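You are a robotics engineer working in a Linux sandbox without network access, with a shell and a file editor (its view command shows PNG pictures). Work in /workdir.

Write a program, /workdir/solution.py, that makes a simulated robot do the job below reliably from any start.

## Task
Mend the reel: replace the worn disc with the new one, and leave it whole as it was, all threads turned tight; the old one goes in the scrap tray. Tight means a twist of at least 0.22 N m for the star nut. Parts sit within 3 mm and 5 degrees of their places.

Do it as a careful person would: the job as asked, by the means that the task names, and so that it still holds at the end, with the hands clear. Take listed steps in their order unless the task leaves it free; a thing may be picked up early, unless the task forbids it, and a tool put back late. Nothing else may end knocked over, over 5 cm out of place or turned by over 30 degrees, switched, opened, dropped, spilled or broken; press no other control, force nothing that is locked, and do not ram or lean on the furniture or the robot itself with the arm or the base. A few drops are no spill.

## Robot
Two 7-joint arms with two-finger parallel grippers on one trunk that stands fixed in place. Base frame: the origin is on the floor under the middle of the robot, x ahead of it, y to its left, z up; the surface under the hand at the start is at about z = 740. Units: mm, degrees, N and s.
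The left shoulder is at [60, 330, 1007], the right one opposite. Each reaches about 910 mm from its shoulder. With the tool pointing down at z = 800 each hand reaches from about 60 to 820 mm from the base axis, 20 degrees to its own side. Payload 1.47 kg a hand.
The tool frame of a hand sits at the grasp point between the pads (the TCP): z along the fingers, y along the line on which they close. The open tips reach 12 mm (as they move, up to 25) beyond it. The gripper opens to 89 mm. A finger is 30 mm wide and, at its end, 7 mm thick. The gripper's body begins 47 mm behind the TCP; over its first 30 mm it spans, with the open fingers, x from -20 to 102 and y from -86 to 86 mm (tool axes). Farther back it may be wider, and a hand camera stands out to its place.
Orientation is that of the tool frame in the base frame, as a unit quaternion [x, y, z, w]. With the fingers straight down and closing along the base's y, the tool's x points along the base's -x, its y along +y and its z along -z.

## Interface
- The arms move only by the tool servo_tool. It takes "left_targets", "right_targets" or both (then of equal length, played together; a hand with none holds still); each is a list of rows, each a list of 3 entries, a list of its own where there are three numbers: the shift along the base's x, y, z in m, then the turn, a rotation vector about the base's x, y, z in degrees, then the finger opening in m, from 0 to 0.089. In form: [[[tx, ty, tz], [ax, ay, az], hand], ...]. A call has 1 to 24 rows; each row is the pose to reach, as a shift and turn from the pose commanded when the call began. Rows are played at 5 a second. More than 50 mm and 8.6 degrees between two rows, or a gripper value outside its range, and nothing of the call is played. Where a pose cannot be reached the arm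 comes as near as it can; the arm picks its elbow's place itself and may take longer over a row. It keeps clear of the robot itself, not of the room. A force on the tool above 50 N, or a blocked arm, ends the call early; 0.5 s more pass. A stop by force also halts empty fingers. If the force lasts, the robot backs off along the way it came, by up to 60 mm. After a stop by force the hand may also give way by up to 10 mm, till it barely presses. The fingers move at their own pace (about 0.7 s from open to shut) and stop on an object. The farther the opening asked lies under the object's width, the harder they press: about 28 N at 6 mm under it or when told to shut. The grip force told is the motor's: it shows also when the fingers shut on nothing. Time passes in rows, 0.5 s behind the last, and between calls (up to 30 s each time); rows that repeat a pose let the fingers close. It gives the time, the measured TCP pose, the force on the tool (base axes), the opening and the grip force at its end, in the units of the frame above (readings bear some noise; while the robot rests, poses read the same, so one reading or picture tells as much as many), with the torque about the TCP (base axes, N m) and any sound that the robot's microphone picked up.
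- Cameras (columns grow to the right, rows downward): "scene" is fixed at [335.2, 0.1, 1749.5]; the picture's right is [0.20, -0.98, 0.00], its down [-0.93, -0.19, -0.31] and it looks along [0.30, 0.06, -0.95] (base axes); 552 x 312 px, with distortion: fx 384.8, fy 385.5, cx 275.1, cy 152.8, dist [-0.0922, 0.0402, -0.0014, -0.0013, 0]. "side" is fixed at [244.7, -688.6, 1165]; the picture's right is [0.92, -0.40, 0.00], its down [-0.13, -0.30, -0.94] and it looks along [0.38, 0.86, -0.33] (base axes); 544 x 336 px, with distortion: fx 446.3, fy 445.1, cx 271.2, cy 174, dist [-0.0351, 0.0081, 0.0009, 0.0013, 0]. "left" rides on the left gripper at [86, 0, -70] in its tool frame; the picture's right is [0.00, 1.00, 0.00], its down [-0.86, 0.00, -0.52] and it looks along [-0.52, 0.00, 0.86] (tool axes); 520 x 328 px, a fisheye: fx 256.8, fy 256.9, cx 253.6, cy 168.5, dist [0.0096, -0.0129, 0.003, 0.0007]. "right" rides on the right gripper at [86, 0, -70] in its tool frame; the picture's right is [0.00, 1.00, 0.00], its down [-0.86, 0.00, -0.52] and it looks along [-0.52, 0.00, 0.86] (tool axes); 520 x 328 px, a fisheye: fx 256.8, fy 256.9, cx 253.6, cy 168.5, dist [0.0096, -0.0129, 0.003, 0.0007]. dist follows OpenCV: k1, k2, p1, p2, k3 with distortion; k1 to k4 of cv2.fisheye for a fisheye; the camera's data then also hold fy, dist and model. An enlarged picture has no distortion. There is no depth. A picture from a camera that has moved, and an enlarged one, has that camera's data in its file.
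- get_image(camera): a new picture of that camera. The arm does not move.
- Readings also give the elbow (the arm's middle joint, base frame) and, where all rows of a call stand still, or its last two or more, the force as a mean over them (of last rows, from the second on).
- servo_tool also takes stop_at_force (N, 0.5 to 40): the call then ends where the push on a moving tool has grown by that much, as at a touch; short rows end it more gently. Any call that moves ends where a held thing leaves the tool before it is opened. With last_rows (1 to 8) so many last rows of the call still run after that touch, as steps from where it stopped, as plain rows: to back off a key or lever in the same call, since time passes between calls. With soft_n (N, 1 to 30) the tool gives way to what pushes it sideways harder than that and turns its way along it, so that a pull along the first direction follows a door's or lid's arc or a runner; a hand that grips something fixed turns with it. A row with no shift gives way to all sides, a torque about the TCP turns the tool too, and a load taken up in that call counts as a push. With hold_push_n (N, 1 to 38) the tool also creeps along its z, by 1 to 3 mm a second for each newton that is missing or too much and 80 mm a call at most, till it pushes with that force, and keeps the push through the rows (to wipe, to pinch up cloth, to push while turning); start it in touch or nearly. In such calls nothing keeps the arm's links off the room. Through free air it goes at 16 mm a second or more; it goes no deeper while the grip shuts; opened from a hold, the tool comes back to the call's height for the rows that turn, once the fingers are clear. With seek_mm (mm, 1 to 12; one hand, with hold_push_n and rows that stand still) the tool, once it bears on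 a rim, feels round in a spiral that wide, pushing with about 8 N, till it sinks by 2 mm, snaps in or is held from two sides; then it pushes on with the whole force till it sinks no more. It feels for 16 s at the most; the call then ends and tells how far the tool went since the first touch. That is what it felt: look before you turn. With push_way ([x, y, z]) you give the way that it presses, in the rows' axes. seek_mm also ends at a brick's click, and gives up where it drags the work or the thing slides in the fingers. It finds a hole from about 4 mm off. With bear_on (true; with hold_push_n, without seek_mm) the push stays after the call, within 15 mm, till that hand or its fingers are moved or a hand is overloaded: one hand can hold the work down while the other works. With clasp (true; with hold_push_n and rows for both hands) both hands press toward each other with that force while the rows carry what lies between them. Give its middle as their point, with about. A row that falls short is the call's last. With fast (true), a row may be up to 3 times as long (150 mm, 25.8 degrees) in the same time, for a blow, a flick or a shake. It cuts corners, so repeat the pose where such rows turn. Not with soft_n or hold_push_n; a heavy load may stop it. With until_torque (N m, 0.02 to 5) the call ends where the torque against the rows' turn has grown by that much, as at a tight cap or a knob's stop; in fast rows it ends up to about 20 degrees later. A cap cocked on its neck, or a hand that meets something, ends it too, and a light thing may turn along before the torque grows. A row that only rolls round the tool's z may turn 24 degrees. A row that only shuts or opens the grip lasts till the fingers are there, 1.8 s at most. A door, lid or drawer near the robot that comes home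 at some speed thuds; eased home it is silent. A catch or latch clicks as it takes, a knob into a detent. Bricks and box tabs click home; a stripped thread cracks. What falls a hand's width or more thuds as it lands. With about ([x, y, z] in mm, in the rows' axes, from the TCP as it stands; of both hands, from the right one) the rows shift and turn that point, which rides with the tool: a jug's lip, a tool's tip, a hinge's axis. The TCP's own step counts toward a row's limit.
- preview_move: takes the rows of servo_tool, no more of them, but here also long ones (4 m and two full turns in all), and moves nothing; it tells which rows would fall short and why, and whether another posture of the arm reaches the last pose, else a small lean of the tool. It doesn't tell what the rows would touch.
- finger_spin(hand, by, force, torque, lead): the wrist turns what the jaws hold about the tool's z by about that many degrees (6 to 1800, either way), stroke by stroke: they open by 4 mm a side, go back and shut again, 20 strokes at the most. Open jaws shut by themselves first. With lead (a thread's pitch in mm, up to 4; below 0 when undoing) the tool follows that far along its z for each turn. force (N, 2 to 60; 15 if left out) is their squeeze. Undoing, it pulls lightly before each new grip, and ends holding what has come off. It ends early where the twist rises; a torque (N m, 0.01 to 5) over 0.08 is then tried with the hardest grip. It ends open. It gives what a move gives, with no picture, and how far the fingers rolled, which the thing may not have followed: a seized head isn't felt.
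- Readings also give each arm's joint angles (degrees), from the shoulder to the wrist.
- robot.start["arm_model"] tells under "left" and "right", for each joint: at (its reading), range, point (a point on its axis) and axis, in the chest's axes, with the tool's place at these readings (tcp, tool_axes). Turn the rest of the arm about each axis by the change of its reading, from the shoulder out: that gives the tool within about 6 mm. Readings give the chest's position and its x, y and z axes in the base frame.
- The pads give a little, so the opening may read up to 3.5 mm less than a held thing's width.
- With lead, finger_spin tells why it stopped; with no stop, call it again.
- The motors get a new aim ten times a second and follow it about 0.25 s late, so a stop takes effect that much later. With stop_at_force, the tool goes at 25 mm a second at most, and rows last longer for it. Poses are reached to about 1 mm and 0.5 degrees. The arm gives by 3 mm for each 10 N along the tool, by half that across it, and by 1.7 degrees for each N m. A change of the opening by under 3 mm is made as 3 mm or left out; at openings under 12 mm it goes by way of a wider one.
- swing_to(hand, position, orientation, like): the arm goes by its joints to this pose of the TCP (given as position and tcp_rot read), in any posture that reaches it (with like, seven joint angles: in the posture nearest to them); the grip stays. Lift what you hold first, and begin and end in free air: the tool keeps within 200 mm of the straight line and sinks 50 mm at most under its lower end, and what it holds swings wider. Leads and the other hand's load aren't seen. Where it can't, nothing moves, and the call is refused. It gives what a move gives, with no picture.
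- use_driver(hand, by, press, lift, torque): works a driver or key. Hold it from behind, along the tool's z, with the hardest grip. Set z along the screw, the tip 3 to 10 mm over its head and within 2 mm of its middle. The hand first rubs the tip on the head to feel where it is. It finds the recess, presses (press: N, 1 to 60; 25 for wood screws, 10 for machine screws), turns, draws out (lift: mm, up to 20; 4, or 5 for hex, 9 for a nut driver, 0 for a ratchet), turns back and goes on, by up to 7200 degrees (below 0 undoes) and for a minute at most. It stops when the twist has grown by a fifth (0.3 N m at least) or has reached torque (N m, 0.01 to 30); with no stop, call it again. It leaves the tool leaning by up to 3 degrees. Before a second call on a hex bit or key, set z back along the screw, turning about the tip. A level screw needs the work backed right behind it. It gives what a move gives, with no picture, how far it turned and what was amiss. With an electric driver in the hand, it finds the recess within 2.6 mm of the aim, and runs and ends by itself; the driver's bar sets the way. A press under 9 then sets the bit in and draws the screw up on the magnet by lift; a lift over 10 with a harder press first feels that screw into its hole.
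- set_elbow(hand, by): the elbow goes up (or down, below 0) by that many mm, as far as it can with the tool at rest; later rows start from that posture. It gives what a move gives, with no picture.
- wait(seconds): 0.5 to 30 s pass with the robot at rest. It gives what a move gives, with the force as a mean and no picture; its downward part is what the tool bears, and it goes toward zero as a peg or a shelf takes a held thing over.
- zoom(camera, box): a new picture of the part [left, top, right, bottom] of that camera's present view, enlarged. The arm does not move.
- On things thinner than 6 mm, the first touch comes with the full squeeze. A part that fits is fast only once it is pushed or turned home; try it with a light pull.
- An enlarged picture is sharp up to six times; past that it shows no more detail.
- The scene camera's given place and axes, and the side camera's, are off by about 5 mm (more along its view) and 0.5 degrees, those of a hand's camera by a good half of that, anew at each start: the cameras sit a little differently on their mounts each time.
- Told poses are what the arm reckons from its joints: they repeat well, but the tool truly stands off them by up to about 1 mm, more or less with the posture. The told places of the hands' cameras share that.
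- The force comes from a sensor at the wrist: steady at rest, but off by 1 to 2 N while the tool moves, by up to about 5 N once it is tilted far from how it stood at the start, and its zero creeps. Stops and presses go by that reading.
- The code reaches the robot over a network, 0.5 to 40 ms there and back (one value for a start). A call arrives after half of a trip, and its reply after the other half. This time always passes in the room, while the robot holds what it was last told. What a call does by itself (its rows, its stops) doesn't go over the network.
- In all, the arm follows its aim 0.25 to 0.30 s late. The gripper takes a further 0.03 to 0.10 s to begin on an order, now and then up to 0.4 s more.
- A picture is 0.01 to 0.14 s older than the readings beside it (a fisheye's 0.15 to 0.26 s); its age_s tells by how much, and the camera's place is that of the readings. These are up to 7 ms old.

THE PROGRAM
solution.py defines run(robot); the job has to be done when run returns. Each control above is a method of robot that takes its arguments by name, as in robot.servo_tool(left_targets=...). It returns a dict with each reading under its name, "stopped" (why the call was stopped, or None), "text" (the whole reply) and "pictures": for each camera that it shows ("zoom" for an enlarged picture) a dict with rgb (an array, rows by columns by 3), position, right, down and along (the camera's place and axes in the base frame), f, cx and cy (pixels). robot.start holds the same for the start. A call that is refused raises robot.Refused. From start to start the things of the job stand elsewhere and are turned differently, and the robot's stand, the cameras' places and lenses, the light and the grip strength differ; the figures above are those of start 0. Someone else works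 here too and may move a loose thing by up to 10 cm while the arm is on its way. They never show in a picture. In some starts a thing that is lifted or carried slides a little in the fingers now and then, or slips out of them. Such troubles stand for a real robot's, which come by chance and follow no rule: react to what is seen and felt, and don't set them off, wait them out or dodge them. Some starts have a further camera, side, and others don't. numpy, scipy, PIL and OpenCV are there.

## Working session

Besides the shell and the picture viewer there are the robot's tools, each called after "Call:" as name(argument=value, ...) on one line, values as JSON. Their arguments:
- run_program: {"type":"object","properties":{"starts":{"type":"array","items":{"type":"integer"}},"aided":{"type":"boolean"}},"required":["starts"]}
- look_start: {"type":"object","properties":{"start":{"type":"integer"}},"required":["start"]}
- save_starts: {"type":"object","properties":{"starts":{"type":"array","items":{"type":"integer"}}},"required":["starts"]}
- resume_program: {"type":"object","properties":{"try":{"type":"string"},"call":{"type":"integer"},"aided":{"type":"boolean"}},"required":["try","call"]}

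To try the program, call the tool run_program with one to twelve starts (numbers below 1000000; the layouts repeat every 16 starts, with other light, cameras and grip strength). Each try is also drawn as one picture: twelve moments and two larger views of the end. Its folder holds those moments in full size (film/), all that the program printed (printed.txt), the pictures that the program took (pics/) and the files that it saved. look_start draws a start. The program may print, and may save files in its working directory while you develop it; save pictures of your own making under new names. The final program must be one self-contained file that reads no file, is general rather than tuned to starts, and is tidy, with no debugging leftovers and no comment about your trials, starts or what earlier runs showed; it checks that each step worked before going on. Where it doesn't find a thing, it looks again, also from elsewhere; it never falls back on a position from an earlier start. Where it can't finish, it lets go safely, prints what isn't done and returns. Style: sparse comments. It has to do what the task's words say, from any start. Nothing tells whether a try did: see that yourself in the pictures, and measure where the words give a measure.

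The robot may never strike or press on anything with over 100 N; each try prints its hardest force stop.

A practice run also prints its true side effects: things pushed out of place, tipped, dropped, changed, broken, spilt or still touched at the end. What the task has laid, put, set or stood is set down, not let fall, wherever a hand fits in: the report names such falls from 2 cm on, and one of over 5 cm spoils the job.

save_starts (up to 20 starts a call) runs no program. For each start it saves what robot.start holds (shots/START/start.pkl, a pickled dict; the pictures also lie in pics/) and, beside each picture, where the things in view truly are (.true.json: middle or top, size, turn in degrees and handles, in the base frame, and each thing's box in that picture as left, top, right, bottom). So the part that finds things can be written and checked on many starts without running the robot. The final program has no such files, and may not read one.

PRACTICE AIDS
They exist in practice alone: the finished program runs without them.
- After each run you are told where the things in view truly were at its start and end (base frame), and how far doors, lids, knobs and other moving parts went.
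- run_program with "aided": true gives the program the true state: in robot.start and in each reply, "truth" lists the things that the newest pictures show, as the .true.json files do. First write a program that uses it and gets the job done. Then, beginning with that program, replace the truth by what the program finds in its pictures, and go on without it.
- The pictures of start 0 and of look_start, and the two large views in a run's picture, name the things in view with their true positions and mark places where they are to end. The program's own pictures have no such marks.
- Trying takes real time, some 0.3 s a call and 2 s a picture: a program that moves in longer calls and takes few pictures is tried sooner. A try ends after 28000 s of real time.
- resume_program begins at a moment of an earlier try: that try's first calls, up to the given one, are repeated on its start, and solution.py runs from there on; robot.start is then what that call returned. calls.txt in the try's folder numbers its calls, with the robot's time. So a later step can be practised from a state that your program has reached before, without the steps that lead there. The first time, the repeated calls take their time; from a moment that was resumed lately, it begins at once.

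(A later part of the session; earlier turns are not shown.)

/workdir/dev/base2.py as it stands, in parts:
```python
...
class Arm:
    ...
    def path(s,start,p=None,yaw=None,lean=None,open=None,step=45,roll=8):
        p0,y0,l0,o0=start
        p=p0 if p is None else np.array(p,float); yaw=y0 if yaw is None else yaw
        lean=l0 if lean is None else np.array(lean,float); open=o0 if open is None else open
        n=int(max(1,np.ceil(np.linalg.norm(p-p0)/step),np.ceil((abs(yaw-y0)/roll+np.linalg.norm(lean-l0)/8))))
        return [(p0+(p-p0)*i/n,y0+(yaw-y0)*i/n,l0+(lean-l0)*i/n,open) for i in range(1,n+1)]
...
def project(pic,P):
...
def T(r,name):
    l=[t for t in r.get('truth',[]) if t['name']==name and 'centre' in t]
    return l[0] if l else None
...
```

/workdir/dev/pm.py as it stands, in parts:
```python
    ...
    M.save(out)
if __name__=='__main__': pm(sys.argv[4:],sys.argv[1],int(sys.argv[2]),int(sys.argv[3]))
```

Call:
resume_program(try="runs/006_start14", call=129, aided=true)

```text
start 14: the program ran to its end; ended at 269 s after 57 calls; force stops 0; side effects: fr drag is still touched; picture: runs/010_start14/film.png
truly, at the start (base frame, mm): new disc middle [631.0, 30.0, 744.0], turned 103.0 degrees; reel spool middle [640.0, 200.0, 802.0], turned -90.0 degrees; reel crank middle [640.0, 186.0, 835.0], turned -90.0 degrees; spring collar middle [640.0, 200.0, 836.0], turned -90.0 degrees; star nut middle [640.0, 200.0, 847.0], turned -90.0 degrees; worn disc middle [640.0, 200.0, 780.0], turned -90.0 degrees; scrap tray top [583.0, -89.0, 744.0], turned -114.0 degrees; scrap tray middle [583.0, -89.0, 752.0], turned -114.0 degrees
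truly, at the end (base frame, mm): new disc middle [641.0, 199.0, 870.0], turned 105.0 degrees; reel spool middle [610.0, 390.0, 757.0], turned -90.0 degrees; reel crank middle [440.0, 356.0, 756.0], turned -90.0 degrees; spring collar middle [520.0, 370.0, 745.0], turned -90.0 degrees; star nut middle [521.0, 290.0, 746.0], turned -90.0 degrees; worn disc middle [441.0, 220.0, 744.0], turned -90.0 degrees; scrap tray top [583.0, -89.0, 744.0], turned -114.0 degrees; leaflet middle [893.0, 159.0, 873.0], turned -84.0 degrees; scrap tray middle [583.0, -89.0, 752.0], turned -114.0 degrees
ged by as much as was asked; the commanded pose now lies on the row's line, as far along as the tool got []
   seek 212.6 [1.000e-01 3.000e-01 8.354e+02] F [-0.03 -0.53  1.71] w 36.8 stopped in row 2 (left hand): it sank and bears again, or is held from two sides; the commanded pose is now the measured one ['the left tool went since the first touch: [1.1, -0.9, -16.5]']
   down 214.3 [0.00e+00 3.00e-01 8.15e+02] F [ 0.2 -0.1 -0.7] w 36.8  []
A (-2.5, 0) 216.8 [-2.200e+00 -2.000e-01  8.561e+02] F [ 0.3  0.3 -0.5] w 36.8  []
   down 218.1 [-2.400e+00  1.000e-01  8.518e+02] F [0.1 0.6 0.4] w 36.8 stopped in row 4 (left hand): the force on the tool changed by as much as was asked; the commanded pose now lies on the row's line, as far along as the tool got []
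   seek 227.2 [-3.000e-01 -1.000e-01  7.796e+02] F [0.47 0.2  1.03] w 36.8  ['the left tool went since the first touch: [1.5, 0.3, -72.1]']
A (0, -3.5) 230.5 [ -1.4  -3.4 853.7] F [ 0.3  0.1 -0.6] w 36.8  []
   down 231.7 [ -0.9  -3.4 851.6] F [-0.3  0.  -0.8] w 36.8 stopped in row 3 (left hand): the force on the tool changed by as much as was asked; the commanded pose now lies on the row's line, as far along as the tool got []
   seek 242.6 [-4.000e-01  1.000e-01  7.796e+02] F [ 0.04 -0.11  1.48] w 36.8  ['the left tool went since the first touch: [0.5, 3.4, -71.8]']
C (0, 0) 245.7 [-7.000e-01  1.000e-01  8.536e+02] F [ 0.   0.  -0.7] w 36.8  []
   down 248.4 [-4.000e-01 -2.000e-01  8.138e+02] F [ 1.   0.5 -0.4] w 36.8  []
C (0, 1.0) 250.9 [-8.000e-01  1.300e+00  8.548e+02] F [-0.1  0.1 -0.7] w 36.8  []
   down 253.7 [-3.000e-01  5.000e-01  8.148e+02] F [ 1.1 -2.7  0.8] w 36.3  []
C (-1, 0) 256.2 [-6.000e-01  1.000e-01  8.555e+02] F [ 0.5  0.2 -0.1] w 36.3  []
   down 258.9 [-6.000e-01 -1.000e-01  8.154e+02] F [2.5 0.4 0.3] w 36.3  []
C (0, -1) 261.4 [-3.000e-01 -7.000e-01  8.556e+02] F [ 0.4 -0.1 -0.2] w 36.3  []
   down 264.2 [-7.000e-01 -5.000e-01  8.316e+02] F [ 0.  -0.1 -0.8] w 36.3 stopped in row 11 (left hand): the force on the tool changed by as much as was asked; the commanded pose now lies on the row's line, as far along as the tool got []
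C (1, 0) 266.3 [  1.7   0.  855.5] F [ 0.2 -0.1 -0.5] w 36.3  []
   down 268.2 [ 2.600e+00 -6.000e-01  8.471e+02] F [ 0.2  0.3 -0.6] w 36.3 stopped in row 7 (left hand): the force on the tool changed by as much as was asked; the commanded pose now lies on the row's line, as far along as the tool got []
    new disc [641.0, 199.0, 870.0] 105.0 1 [865.0, 875.0]
```

```bash
cd /workdir; sed 's/stopped in row \([0-9]*\) (left hand): the force on the tool changed by as much as was asked; the commanded pose now lies on the row.s line, as far along as the tool got/STOP\1/' runs/010_start14/printed.txt | cut -c1-260 | head -36
```

```text
grip 175.4 [630.3  30.  765.7] yaw 90.0 F [ 0.3   0.14 -0.25] M [-0.04 -0.05  0.  ] w 36.8 28.0 j7 -84.3  
    new disc [641.0, 200.0, 870.0] 104.0 0 [866.0, 875.0]
B (0, 0) 180.5 [ 4.000e-01 -3.000e-01  8.564e+02] F [ 0.   0.4 -0.2] w 36.8  []
   soft 182.7 [-3.000e-01 -3.000e-01  8.364e+02] F [ 0.1  0.5 -0.6] w 36.8 STOP9 []
B (0, 1.5) 184.8 [3.000e-01 1.700e+00 8.562e+02] F [ 0.  -0.1 -0.5] w 36.8  []
   soft 186.1 [6.000e-01 6.000e-01 8.515e+02] F [-0.8  0.   0.7] w 36.8 STOP5 []
B (-2.5, 0) 187.8 [-2.300e+00  4.000e-01  8.567e+02] F [ 0.4  0.3 -0.4] w 36.8  []
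   soft 190.0 [-8.000e-01  4.000e-01  8.361e+02] F [ 0.9  0.  -0.7] w 36.8 STOP9 []
B (0, -3.5) 192.1 [-2.000e-01 -3.900e+00  8.557e+02] F [-0.1 -0.1 -0.4] w 36.8  []
   soft 193.5 [  1.3  -3.6 851.6] F [ 0.   0.6 -0.6] w 36.8 STOP5 []
A (0, 0) 195.2 [1.000e+00 4.000e-01 8.562e+02] F [ 0.2  0.  -0.3] w 36.8  []
   down 196.3 [7.000e-01 0.000e+00 8.513e+02] F [0. 0. 0.] w 36.8 STOP3 []
   seek 204.9 [0.000e+00 1.000e-01 7.795e+02] F [-0.17  0.1   0.68] w 36.8  ['the left tool went since the first touch: [-0.9, 0.1, -71.5]']
A (0, 1.5) 208.1 [ -1.3   1.3 853.5] F [-0.2  0.2 -0.5] w 36.8  []
   down 209.2 [ -1.6   1.1 852. ] F [ 0.   0.  -0.2] w 36.8 STOP3 []
   seek 212.6 [1.000e-01 3.000e-01 8.354e+02] F [-0.03 -0.53  1.71] w 36.8 stopped in row 2 (left hand): it sank and bears again, or is held from two sides; the commanded pose is now the measured one ['the left tool went since the first touch: [1.1, -0.9, -16.
   down 214.3 [0.00e+00 3.00e-01 8.15e+02] F [ 0.2 -0.1 -0.7] w 36.8  []
A (-2.5, 0) 216.8 [-2.200e+00 -2.000e-01  8.561e+02] F [ 0.3  0.3 -0.5] w 36.8  []
   down 218.1 [-2.400e+00  1.000e-01  8.518e+02] F [0.1 0.6 0.4] w 36.8 STOP4 []
   seek 227.2 [-3.000e-01 -1.000e-01  7.796e+02] F [0.47 0.2  1.03] w 36.8  ['the left tool went since the first touch: [1.5, 0.3, -72.1]']
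A (0, -3.5) 230.5 [ -1.4  -3.4 853.7] F [ 0.3  0.1 -0.6] w 36.8  []
   down 231.7 [ -0.9  -3.4 851.6] F [-0.3  0.  -0.8] w 36.8 STOP3 []
   seek 242.6 [-4.000e-01  1.000e-01  7.796e+02] F [ 0.04 -0.11  1.48] w 36.8  ['the left tool went since the first touch: [0.5, 3.4, -71.8]']
C (0, 0) 245.7 [-7.000e-01  1.000e-01  8.536e+02] F [ 0.   0.  -0.7] w 36.8  []
   down 248.4 [-4.000e-01 -2.000e-01  8.138e+02] F [ 1.   0.5 -0.4] w 36.8  []
C (0, 1.0) 250.9 [-8.000e-01  1.300e+00  8.548e+02] F [-0.1  0.1 -0.7] w 36.8  []
   down 253.7 [-3.000e-01  5.000e-01  8.148e+02] F [ 1.1 -2.7  0.8] w 36.3  []
C (-1, 0) 256.2 [-6.000e-01  1.000e-01  8.555e+02] F [ 0.5  0.2 -0.1] w 36.3  []
   down 258.9 [-6.000e-01 -1.000e-01  8.154e+02] F [2.5 0.4 0.3] w 36.3  []
C (0, -1) 261.4 [-3.000e-01 -7.000e-01  8.556e+02] F [ 0.4 -0.1 -0.2] w 36.3  []
   down 264.2 [-7.000e-01 -5.000e-01  8.316e+02] F [ 0.  -0.1 -0.8] w 36.3 STOP11 []
C (1, 0) 266.3 [  1.7   0.  855.5] F [ 0.2 -0.1 -0.5] w 36.3  []
   down 268.2 [ 2.600e+00 -6.000e-01  8.471e+02] F [ 0.2  0.3 -0.6] w 36.3 STOP7 []
    new disc [641.0, 199.0, 870.0] 105.0 1 [865.0, 875.0]
```

```bash
cd /workdir; cat > dev/u.py <<'EOF'
import sys,pickle,numpy as np,cv2,json,glob
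sys.path.insert(0,'/workdir/dev')
from base2 import project
from PIL import Image
def load(f): return pickle.load(open(f,'rb'))
def loadpng(f):
    d=json.load(open(f[:-4]+'.json')); d={k:(np.array(v) if isinstance(v,list) else v) for k,v in d.items()}
    d['rgb']=np.array(Image.open(f).convert('RGB')); return d
def plane(pic,o,ex,ey,nx,ny,res):
    u,v=np.meshgrid((np.arange(nx)-nx//2)*res,(np.arange(ny)-ny//2)*res)
    P=np.array(o,float)+u[...,None]*np.array(ex)+v[...,None]*np.array(ey)
    uv=project(pic,P.reshape(-1,3)).reshape(ny,nx,2).astype(np.float32)
    return cv2.remap(pic['rgb'],uv[...,0],uv[...,1],cv2.INTER_CUBIC)
def grid(im,res,step):
    im=im.copy(); ny,nx=im.shape[:2]
    for k in range(-40,41):
        x=int(nx//2+k*step/res); y=int(ny//2+k*step/res)
        if 0<=x<nx: im[::3,x]=(255,0,255) if k else (0,255,255)
        if 0<=y<ny: im[y,::3]=(255,0,255) if k else (0,255,255)
    return im
EOF
cat > dev/geo.py <<'EOF'
from u import *
d=load('runs/006_start14/z003_cal.pkl'); pic=d['pic']
im=plane(pic,[640,200,854],[1,0,0],[0,1,0],500,500,0.1)
m=((im[...,0].astype(int)-im[...,2]>60)&(im[...,0]>200)).astype(np.uint8)
cs,_=cv2.findContours(m,cv2.RETR_EXTERNAL,cv2.CHAIN_APPROX_NONE); c=max(cs,key=cv2.contourArea)
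M=cv2.moments(c); ce=np.array([M['m10'],M['m01']])/M['m00']; p=(c[:,0]-ce)*0.1
r=np.hypot(*p.T)+0.05; th=np.degrees(np.arctan2(p[:,1],p[:,0]))
print('centre',(ce-250)*.1)
a=np.abs((th-90+30)%60-30)
for k in range(0,31,3): print(k,round(r[np.abs(a-k)<0.8].mean(),2),end='; ')
s=loadpng('runs/002_start0/pics/013_zoom.png')
side=grid(plane(s,[590,150,820],[0,1,0],[0,0,-1],800,500,0.2),0.2,10)
s=load('runs/006_start14/z026_bare.pkl')['pic']
side2=grid(plane(s,[640,200,800],[0,1,0],[0,0,-1],500,700,0.2),0.2,10)
s=loadpng('runs/002_start0/pics/000_side.png')
s=loadpng('runs/002_start0/pics/009_left.png')
top=grid(plane(s,[590,150,756],[0,-1,0],[-1,0,0],800,400,0.5),0.5,20)
out=np.zeros((900,1300,3),np.uint8); out[:500,:800]=side; out[:700,800:]=side2; out[500:,:800]=top
Image.fromarray(out).save('v.png')
EOF
python3 dev/geo.py
```

```text
centre [-3.56364864  1.03713329]
0 18.22; 3 18.01; 6 17.74; 9 17.09; 12 16.47; 15 15.63; 18 14.89; 21 14.2; 24 13.65; 27 13.34; 30 13.16; 
```

View /workdir/v.png

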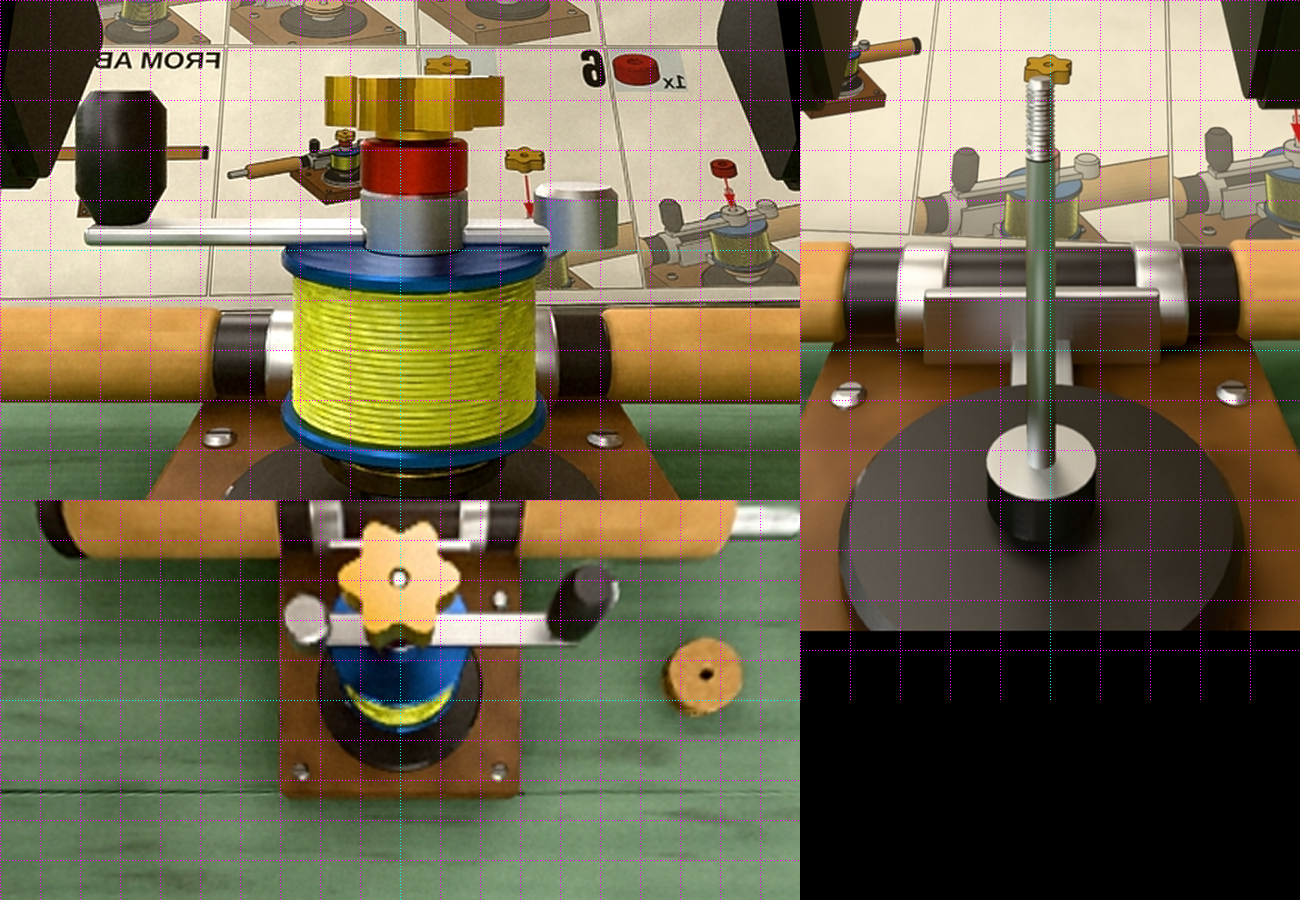

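```bash
cd /workdir; mkdir -p src; cat > src/a_head.py <<'EOF'
"""Mend the fishing reel: strip its spindle, scrap the worn disc, rebuild it with the new one.

Millimetres, degrees and newtons in the base frame. A part's frame has its origin in the
middle of its underside and z along its bore.
"""
import itertools
from dataclasses import dataclass

import cv2
import numpy as np
from scipy.spatial.transform import Rotation

UP = np.array([0.0, 0.0, 1.0])


def turned(yaw):
    return Rotation.from_euler("z", yaw, degrees=True).as_matrix()


def heading(vector):
    return float(np.degrees(np.arctan2(vector[1], vector[0])))


def wrap(angle, period=360):
    return (angle + period / 2) % period - period / 2


def apart(a, b):
    return float(np.hypot(a[0] - b[0], a[1] - b[1]))


EOF
cat > src/b_parts.py <<'EOF'
# ---------------------------------------------------------------- the parts

def loop(radius, z, count, x=0.0, lobes=0.0, faces=0):
    """Edge samples (point, tangent, outward side) of a level ring or six-lobed star.

    With `faces`, a sample shows only where the wall beside it faces the camera."""
    angle = np.linspace(0, 2 * np.pi, count, endpoint=False) + 0.01
    r = radius + lobes * np.cos(6 * angle)
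    out = np.stack([np.cos(angle), np.sin(angle), 0 * angle], 1)
    tangent = r[:, None] * np.cross(UP, out) - (6 * lobes * np.sin(6 * angle))[:, None] * out
    tangent /= np.linalg.norm(tangent, axis=1, keepdims=True)
    return np.stack([r[:, None] * out + [x, 0, z], tangent, faces * out], 1)


def bar(x0, x1, y, z, count):
    return np.array([[[x, y, z], [1, 0, 0], [0, 0, 0]] for x in np.linspace(x0, x1, count)])


def drum(radius, height, bore):
    return np.vstack([loop(radius - 0.3, height - 0.3, 48), loop(bore, height, 14),
                      loop(radius - 0.2, 0.7, 32, faces=1)])


@dataclass(frozen=True, eq=False)
class Part:
    name: str
    width: float        # between the pads
    height: float       # of its top face
    seat: float         # of its underside over the bench, when it is in the reel
    hold: float         # of the fingertips over its underside
    extent: float       # radius that takes in all of it
    colour: str
    edges: np.ndarray
    period: float = 0   # of its outline in yaw; 0 if it is round


NEW_DISC = Part("new disc", 38, 9, 36, 2, 19, "cork", drum(19, 9, 3.7))
WORN_DISC = Part("worn disc", 38, 9, 36, 2, 19, "brown", drum(19, 9, 3.7))
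SPOOL = Part("spool", 54, 34, 45, 10, 27, "blue", drum(27, 34, 3.7))
CRANK = Part("crank", 22, 12, 79, 2, 69, "steel", np.vstack([
    loop(10.7, 11.7, 32), loop(3.7, 12, 10), loop(8, 13.7, 20, x=-32.5),
    loop(9, 27, 12, x=60), bar(20, 44, 6, 5.5, 8), bar(20, 44, -6, 5.5, 8)]), 360)
COLLAR = Part("collar", 22, 10, 91, 2, 11, "red", drum(11, 10, 3.7))
NUT = Part("star nut", 33, 13, 101, 2.5, 19, "gold", np.vstack([
    loop(16, 13, 72, lobes=2.5), loop(3.3, 13, 12)]), 60)


EOF
cat > src/c_view.py <<'EOF'
# ---------------------------------------------------------------- pictures

class View:
    """A picture and its camera; `shift` corrects the camera's told place."""

    def __init__(self, picture, shift=0.0):
        self.picture = picture
        self.origin = np.asarray(picture["position"], float) + shift
        self.axes = np.array([picture["right"], picture["down"], picture["along"]], float)
        self.fields = {}

    def project(self, points):
        pic = self.picture
        x, y, z = np.moveaxis((np.asarray(points, float) - self.origin) @ self.axes.T, -1, 0)
        k = pic.get("dist")
        if pic.get("model") == "fisheye":
            r = np.hypot(x, y) + 1e-9
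            t = np.arctan2(r, z)
            scale = t * np.polyval([k[3], k[2], k[1], k[0], 1], t * t) / r
            x, y = x * scale, y * scale
        else:
            x, y = x / np.maximum(z, 1e-3), y / np.maximum(z, 1e-3)
            if k is not None:
                r2 = np.minimum(x * x + y * y, 1.5)
                scale = np.polyval([k[4], k[1], k[0], 1], r2)
                x, y = (x * scale + 2 * k[2] * x * y + k[3] * (r2 + 2 * x * x),
                        y * scale + 2 * k[3] * x * y + k[2] * (r2 + 2 * y * y))
        return np.stack([pic["f"] * x + pic["cx"], pic.get("fy", pic["f"]) * y + pic["cy"]], -1)

    def scale(self, point):
        """Pixels a millimetre there."""
        return self.picture["f"] / np.linalg.norm(point - self.origin)

    def sample(self, image, pixels):
        grid = pixels.reshape(-1, pixels.shape[-2], 2).astype(np.float32)
        rows = [cv2.remap(image, grid[i:i + 30000], None, cv2.INTER_LINEAR)
                for i in range(0, len(grid), 30000)]
        return np.concatenate(rows).reshape(*pixels.shape[:-1], -1)

    def colours(self, points):
        """Colour at each point; black outside the picture."""
        return self.sample(self.picture["rgb"], self.project(points)).astype(np.float32)

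    def field(self, blur):
        """Thinned edges as doubled-angle vectors, spread by `blur` pixels."""
        if not self.fields:
            image = np.sqrt(self.picture["rgb"].astype(np.float32) + 6)
            image = cv2.GaussianBlur(image, (0, 0), 1.4)
            gx, gy = (cv2.Sobel(image, cv2.CV_32F, *d) for d in ((1, 0), (0, 1)))
            doubled = np.stack([(gx * gx - gy * gy).sum(2), 2 * (gx * gy).sum(2)], -1)
            power = np.linalg.norm(doubled, axis=2) + 1e-9
            strength = np.sqrt(power)
            angle = np.arctan2(doubled[..., 1], doubled[..., 0]) / 2
            floor = max(0.5, 2 * float(np.median(strength)))
            thin = cv2.Canny(*((100 * strength * f(angle)).astype(np.int16) for f in (np.cos, np.sin)),
                             80 * floor, 100 * floor, L2gradient=True) > 0
            self.fields[0] = doubled * (thin * strength / (strength + floor) / power)[..., None]
        blur = round(max(blur, 1.0), 1)
        if blur not in self.fields:
            spread = cv2.GaussianBlur(self.fields[0], (0, 0), blur) * (2.5 * blur)
            size = np.linalg.norm(spread, axis=2, keepdims=True) + 1e-9
            self.fields[blur] = (spread * np.tanh(1.5 * size) / size).astype(np.float32)
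        return self.fields[blur]

    def match(self, edges, places, turns, blur):
        """How well the edges, put at each of these poses, lie on the picture's edges (0 to 1)."""
        point, tangent, side = (edges[:, i] @ turns.transpose(0, 2, 1) for i in range(3))
        point = point + places[:, None]
        sight = self.origin - point
        shown = (side * sight).sum(-1) >= 0.35 * np.linalg.norm(side, axis=-1) * np.linalg.norm(sight, axis=-1)
        pixels = self.project(point)
        du, dv = np.moveaxis(self.project(point + 0.1 * tangent) - pixels, -1, 0)
        found = self.sample(self.field(blur * self.scale(places[0])), pixels)
        agree = (found[..., 0] * (dv * dv - du * du) - found[..., 1] * 2 * du * dv) / (du * du + dv * dv + 1e-12)
        return (agree * shown).sum(1) / shown.sum(1)

    def fit(self, edges, pose, spans, steps):
        """Best values, and their score, for `pose` (rows of values -> places, turns) within ±spans."""
        steps = np.where(np.array(spans) > 0, steps, 0.0)
        axes = [np.arange(-(span // step), span // step + 1) * step if span else [0.0]
                for span, step in zip(spans, steps)]
        values = np.array(list(itertools.product(*axes)))
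        scores = np.concatenate([self.match(edges[::2], *pose(values[i:i + 3000]), 1.0)
                                 for i in range(0, len(values), 3000)])
        around = np.unique(np.array(list(itertools.product((-1, 0, 1), repeat=len(steps)))) * steps, axis=0)
        results = []
        for _ in range(4):
            best = values[np.argmax(scores)]
            scores[(np.abs(values - best) <= 1.5 * steps).all(1)] = -1
            for size, blur in ((0.5, 0.6), (0.25, 0.35), (0.1, 0.3)):
                for _ in range(6):
                    near = best + size * around
                    fine = self.match(edges, *pose(near), blur)
                    best, before = near[np.argmax(fine)], best
                    if np.allclose(best, before):
                        break
            results.append((float(fine.max()), best))
        score, best = max(results, key=lambda result: result[0])
        return best, score


def fit_level(view, part, place, span, yaw=0.0, swing=None, rise=0.0):
    """Place, yaw and score of an upright part near `place`."""
    def pose(values):
        return place + values[:, :3], turned(yaw + values[:, 3])
    swing = part.period / 2 if swing is None else swing
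    best, score = view.fit(part.edges, pose, (span, span, rise, swing), (1.5, 1.5, 2.0, 150 / (part.extent + 6)))
    return place + best[:3], yaw + best[3], score
EOF
cat > dev/t1.py <<'EOF'
from u import *
import time
exec(''.join(open(f'src/{f}.py').read() for f in ('a_head','b_parts','c_view')))
from PIL import ImageDraw
PN={'star nut':NUT,'spring collar':COLLAR,'reel crank':CRANK,'reel spool':SPOOL,'worn disc':WORN_DISC,'new disc':NEW_DISC}
def draw(view,part,place,R,txt=''):
    im=view.picture['rgb'].copy()
    for u,v in view.project(part.edges[:,0]@R.T+place): cv2.circle(im,(int(round(u)),int(round(v))),2,(255,0,255),-1)
    cv2.putText(im,txt,(5,25),0,0.8,(255,255,255),2); return im
def tile(ims,cols,size,out='v.png'):
    M=np.zeros((size*((len(ims)+cols-1)//cols),size*cols,3),np.uint8)
    for k,i in enumerate(ims): M[(k//cols)*size:(k//cols+1)*size,(k%cols)*size:(k%cols+1)*size]=cv2.resize(i,(size,size),interpolation=cv2.INTER_AREA)
    Image.fromarray(M).save(out)
if __name__=='__main__':
  ims=[]
  for f in sorted(glob.glob('runs/006_start14/z*table*pkl')+glob.glob('runs/010*/z*_table*pkl')+glob.glob('runs/006*/z*cal*pkl')):
    d=load(f); v=View(d['pic']); name=f.split('table_')[1][:-4] if 'table' in f else 'star nut'
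    part=PN[name]; P=d['P'].astype(float); P[2]=740 if 'table' in f else 841
    t=time.time(); pl,yaw,s=fit_level(v,part,P,9,*((-90,20) if part is CRANK else ()))
    other={n[:7]:round(fit_level(v,q,P,9)[2],2) for n,q in PN.items() if q is not part and q is not CRANK and n!='new disc'}
    print(f[5:],(pl-P).round(2),round(yaw,1),round(s,2),round(time.time()-t,2),other)
    ims.append(draw(v,part,pl,turned(yaw),'%.2f'%s))
  tile(ims,6,260)
EOF
python3 dev/t1.py
```

```text
006_start0/z001_cal.pkl [1.5  2.25 0.  ] 30.0 0.69 0.22 {'spring ': 0.15, 'reel sp': 0.15, 'worn di': 0.32}
006_start0/z002_cal.pkl [-1.5   3.38  0.  ] -30.0 0.6 0.17 {'spring ': 0.14, 'reel sp': 0.14, 'worn di': 0.22}
006_start0/z003_cal.pkl [-3.  0.  0.] 30.0 0.71 0.17 {'spring ': 0.2, 'reel sp': 0.09, 'worn di': 0.28}
006_start0/z004_cal.pkl [ 0.38 -2.47  0.  ] 30.0 0.74 0.2 {'spring ': 0.13, 'reel sp': 0.1, 'worn di': 0.24}
006_start14/z001_cal.pkl [ 1.35 -0.53  0.  ] -30.0 0.72 0.2 {'spring ': 0.16, 'reel sp': 0.12, 'worn di': 0.3}
006_start14/z002_cal.pkl [0.38 1.5  0.  ] -30.0 0.69 0.19 {'spring ': 0.14, 'reel sp': 0.13, 'worn di': 0.21}
006_start14/z003_cal.pkl [-3.6   1.12  0.  ] 30.0 0.81 0.16 {'spring ': 0.23, 'reel sp': 0.12, 'worn di': 0.3}
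006_start14/z004_cal.pkl [-2.48 -1.65  0.  ] -30.0 0.73 0.18 {'spring ': 0.14, 'reel sp': 0.13, 'worn di': 0.17}
006_start14/z007_table_star nut.pkl [0.9 2.4 0. ] 30.0 0.87 0.14 {'spring ': 0.19, 'reel sp': 0.18, 'worn di': 0.38}
006_start14/z011_table_spring collar.pkl [0.   1.88 0.  ] 0.0 0.77 0.15 {'star nu': 0.25, 'reel sp': 0.11, 'worn di': 0.27}
006_start14/z015_table_reel crank.pkl [0.   0.98 0.  ] -89.8 0.62 0.17 {'star nu': 0.21, 'spring ': 0.61, 'reel sp': 0.1, 'worn di': 0.18}
006_start14/z019_table_reel spool.pkl [0.98 0.38 0.  ] 0.0 0.77 0.12 {'star nu': 0.14, 'spring ': 0.16, 'worn di': 0.26}
006_start14/z023_table_worn disc.pkl [1.35 4.05 0.  ] 0.0 0.75 0.19 {'star nu': 0.28, 'spring ': 0.3, 'reel sp': 0.2}
006_start7/z001_cal.pkl [ 0.15 -2.62  0.  ] -30.0 0.61 0.21 {'spring ': 0.18, 'reel sp': 0.15, 'worn di': 0.29}
006_start7/z002_cal.pkl [ 2.25 -0.15  0.  ] -30.0 0.65 0.24 {'spring ': 0.18, 'reel sp': 0.11, 'worn di': 0.22}
006_start7/z003_cal.pkl [-0.38  3.9   0.  ] 30.0 0.66 0.2 {'spring ': 0.24, 'reel sp': 0.1, 'worn di': 0.31}
006_start7/z004_cal.pkl [-3.98  0.9   0.  ] -30.0 0.69 0.16 {'spring ': 0.18, 'reel sp': 0.1, 'worn di': 0.21}
010_start14/z001_table_new disc.pkl [2.85 2.62 0.  ] 0.0 0.77 0.14 {'star nu': 0.31, 'spring ': 0.24, 'reel sp': 0.19, 'worn di': 0.77}
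```

View /workdir/v.png

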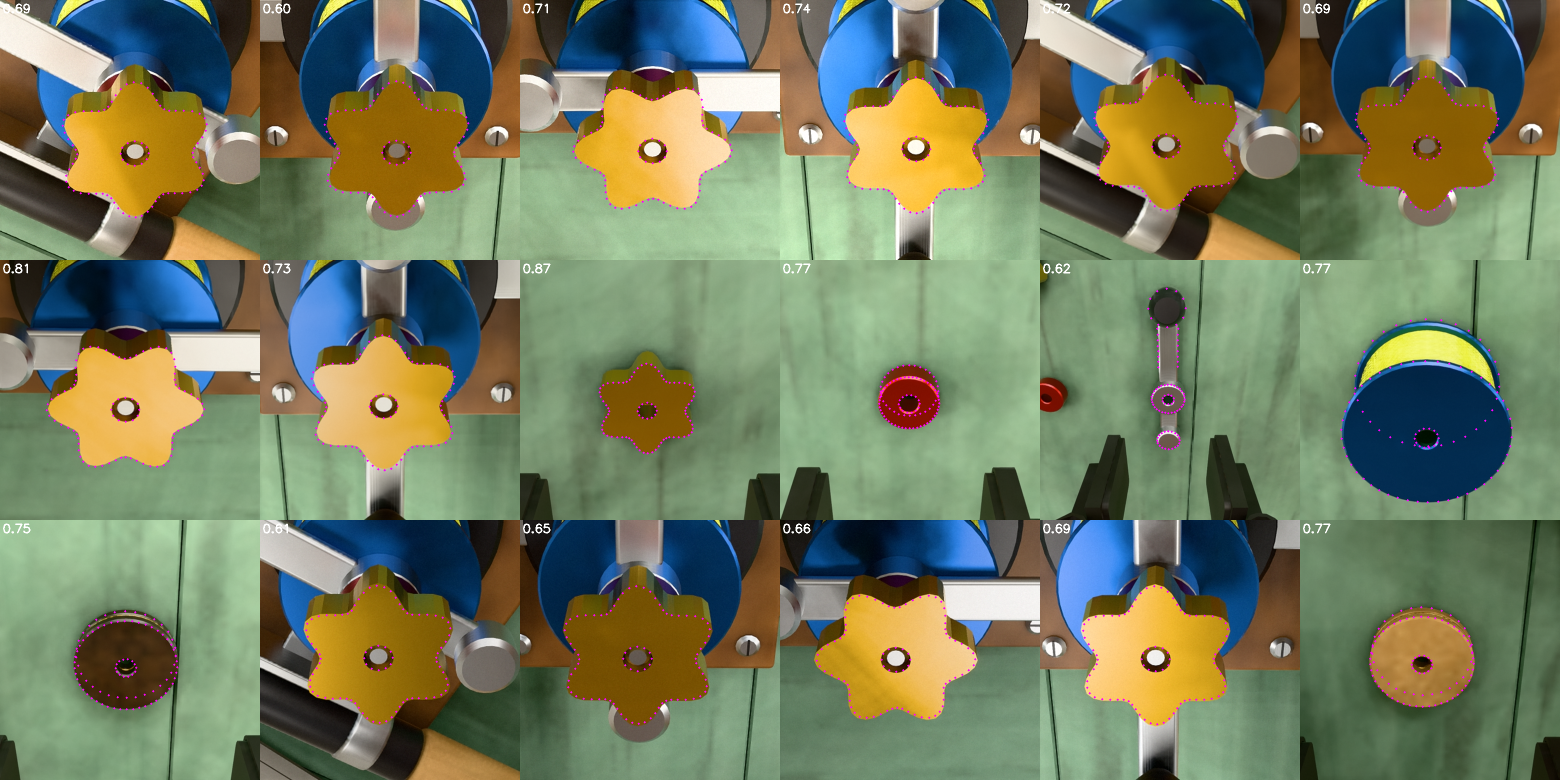

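```bash
cd /workdir; cat > dev/t2.py <<'EOF'
from t1 import *
def truth_of(i):
    seen={}
    for f in glob.glob(f'shots/{i}/pics/*.true.json'):
        for t in json.load(open(f))['things']:
            if 'top' in t: seen.setdefault(t['name'],dict(t,centre=[t['top'][0],t['top'][1],752]))
            else: seen[t['name']]=t
    return seen
def grid_pts(z,res=2):
    x,y=np.meshgrid(np.arange(250,950,res),np.arange(-550,550,res),indexing='ij')
    return np.stack([x,y,np.full(x.shape,z)],-1).astype(float)
if __name__=='__main__':
  np.set_printoptions(precision=2,suppress=True,linewidth=200)
  ims=[]
  for i in range(16):
    s=load(f'shots/{i}/start.pkl'); T=truth_of(i)
    for cam in ('left','right'):
        v=View(s['pictures'][cam]); img=v.colours(grid_pts(745))
        ok=(img[...,1]>img[...,0]*1.08)&(img[...,1]>img[...,2]*1.05)&(img[...,1]>40); tb=np.median(img[ok],0)
        def feat(P):
            c=np.median(v.colours(np.array(P,float)[None])[0],0); n=np.log((c+8)/(tb+8)); return np.array([n[0]-n[1],n[2]-n[1],np.log(c.sum()/tb.sum())])
        ring=lambda c,r,z:[[c[0]+r*np.cos(a),c[1]+r*np.sin(a),z] for a in np.arange(0,6.28,.3)]
        if cam=='right' or i%4==0: print(i,cam,tb,'disc',feat(ring(T['new disc']['centre'],11,749)),'tray',feat(ring(T['scrap tray']['centre'],20,744)),'nut',feat(ring(T['star nut']['centre'],9,854)),'blue',feat(ring(T['star nut']['centre'],22,819)[7:13]))
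        if i in (1,7,8,11): ims.append(img[::-1,::-1].astype(np.uint8))
  Image.fromarray(np.vstack([np.hstack(ims[k:k+2]) for k in range(0,8,2)])).save('v.png')
EOF
python3 dev/t2.py
```

```text
0 left [105. 129.  97.] disc [ 0.49 -0.34  0.22] tray [ 1.26 -0.09 -0.27] nut [ 0.36 -0.08  0.55] blue [-0.84  0.8  -0.59]
0 right [101. 124.  92.] disc [ 0.49 -0.33  0.21] tray [ 1.03  0.05 -0.12] nut [ 0.6  -1.63 -0.61] blue [-0.98  0.85 -1.58]
1 right [67. 89. 68.] disc [ 0.55 -0.35  0.36] tray [ 1.26  0.02 -0.13] nut [ 0.26 -0.16 -2.23] blue [-0.47  0.95 -1.89]
2 right [126. 159. 131.] disc [ 0.46 -0.25  0.26] tray [ 0.93  0.11 -0.07] nut [ 0.06 -0.25 -1.92] blue [-1.01  0.8  -1.49]
3 right [ 97. 118.  86.] disc [ 0.51 -0.37  0.26] tray [ 1.14  0.04 -0.11] nut [ 0.14 -0.22 -2.02] blue [ 0.18 -0.16 -2.18]
4 left [102. 129.  95.] disc [ 0.51 -0.37  0.15] tray [ 1.29 -0.15 -0.32] nut [ 0.45 -0.87  0.36] blue [-1.19  0.88 -1.  ]
4 right [105. 132.  98.] disc [ 0.5  -0.36  0.22] tray [ 1.37 -0.33 -0.35] nut [ 0.25 -0.35 -1.94] blue [ 0.26 -0.38 -1.89]
5 right [ 78. 111.  90.] disc [ 0.55 -0.39  0.13] tray [ 1.54 -0.38 -0.45] nut [ 0.09 -0.04 -2.41] blue [-1.06  0.83 -1.22]
6 right [ 98. 127.  99.] disc [ 0.5  -0.32  0.25] tray [ 1.21 -0.03 -0.23] nut [ 0.1  -0.22 -1.85] blue [ 0.06 -0.07 -1.78]
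7 right [ 82. 108.  85.] disc [ 0.51 -0.3   0.34] tray [ 1.26 -0.05 -0.21] nut [ 0.02 -0.47 -2.18] blue [-0.53  0.81 -1.38]
8 left [ 99. 128.  98.] disc [ 0.51 -0.34  0.22] tray [ 1.35 -0.11 -0.3 ] nut [ 0.44 -0.33  0.49] blue [-1.11  0.78 -0.71]
8 right [ 90. 116.  88.] disc [ 0.49 -0.3   0.27] tray [ 1.21 -0.   -0.18] nut [ 0.09 -0.15 -1.48] blue [ 0.1  -0.05 -2.1 ]
9 right [ 78. 106.  84.] disc [ 0.54 -0.38  0.21] tray [ 1.36  0.02 -0.18] nut [ 0.15  0.01 -2.65] blue [-1.05  0.89 -1.14]
10 right [ 94. 121.  91.] disc [ 0.52 -0.3   0.3 ] tray [ 1.18  0.05 -0.13] nut [ 0.56 -1.42 -0.51] blue [-0.28  0.77 -1.43]
11 right [ 90. 110.  77.] disc [ 0.49 -0.34  0.29] tray [ 1.35 -0.3  -0.33] nut [ 0.24 -0.15 -1.31] blue [ 0.35 -0.27 -2.29]
12 left [ 92. 131. 110.] disc [ 0.53 -0.32  0.12] tray [ 1.37  0.02 -0.37] nut [ 0.47 -0.46  0.44] blue [-0.9   0.74 -0.73]
12 right [107. 149. 123.] disc [ 0.53 -0.39  0.06] tray [ 1.24  0.01 -0.29] nut [ 0.6  -1.49 -0.76] blue [-1.02  0.82 -1.26]
13 right [ 89. 111.  79.] disc [ 0.51 -0.36  0.22] tray [ 1.26 -0.17 -0.28] nut [ 0.54 -1.24 -0.63] blue [-0.62  0.77 -1.75]
14 right [ 92. 119.  91.] disc [ 0.5  -0.35  0.18] tray [ 1.28 -0.17 -0.3 ] nut [ 0.51 -1.06 -0.3 ] blue [-0.47  0.85 -1.61]
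15 right [74. 96. 69.] disc [ 0.54 -0.41  0.23] tray [ 1.52 -0.3  -0.27] nut [ 0.28 -0.18 -2.01] blue [-0.74  0.83 -1.02]
```

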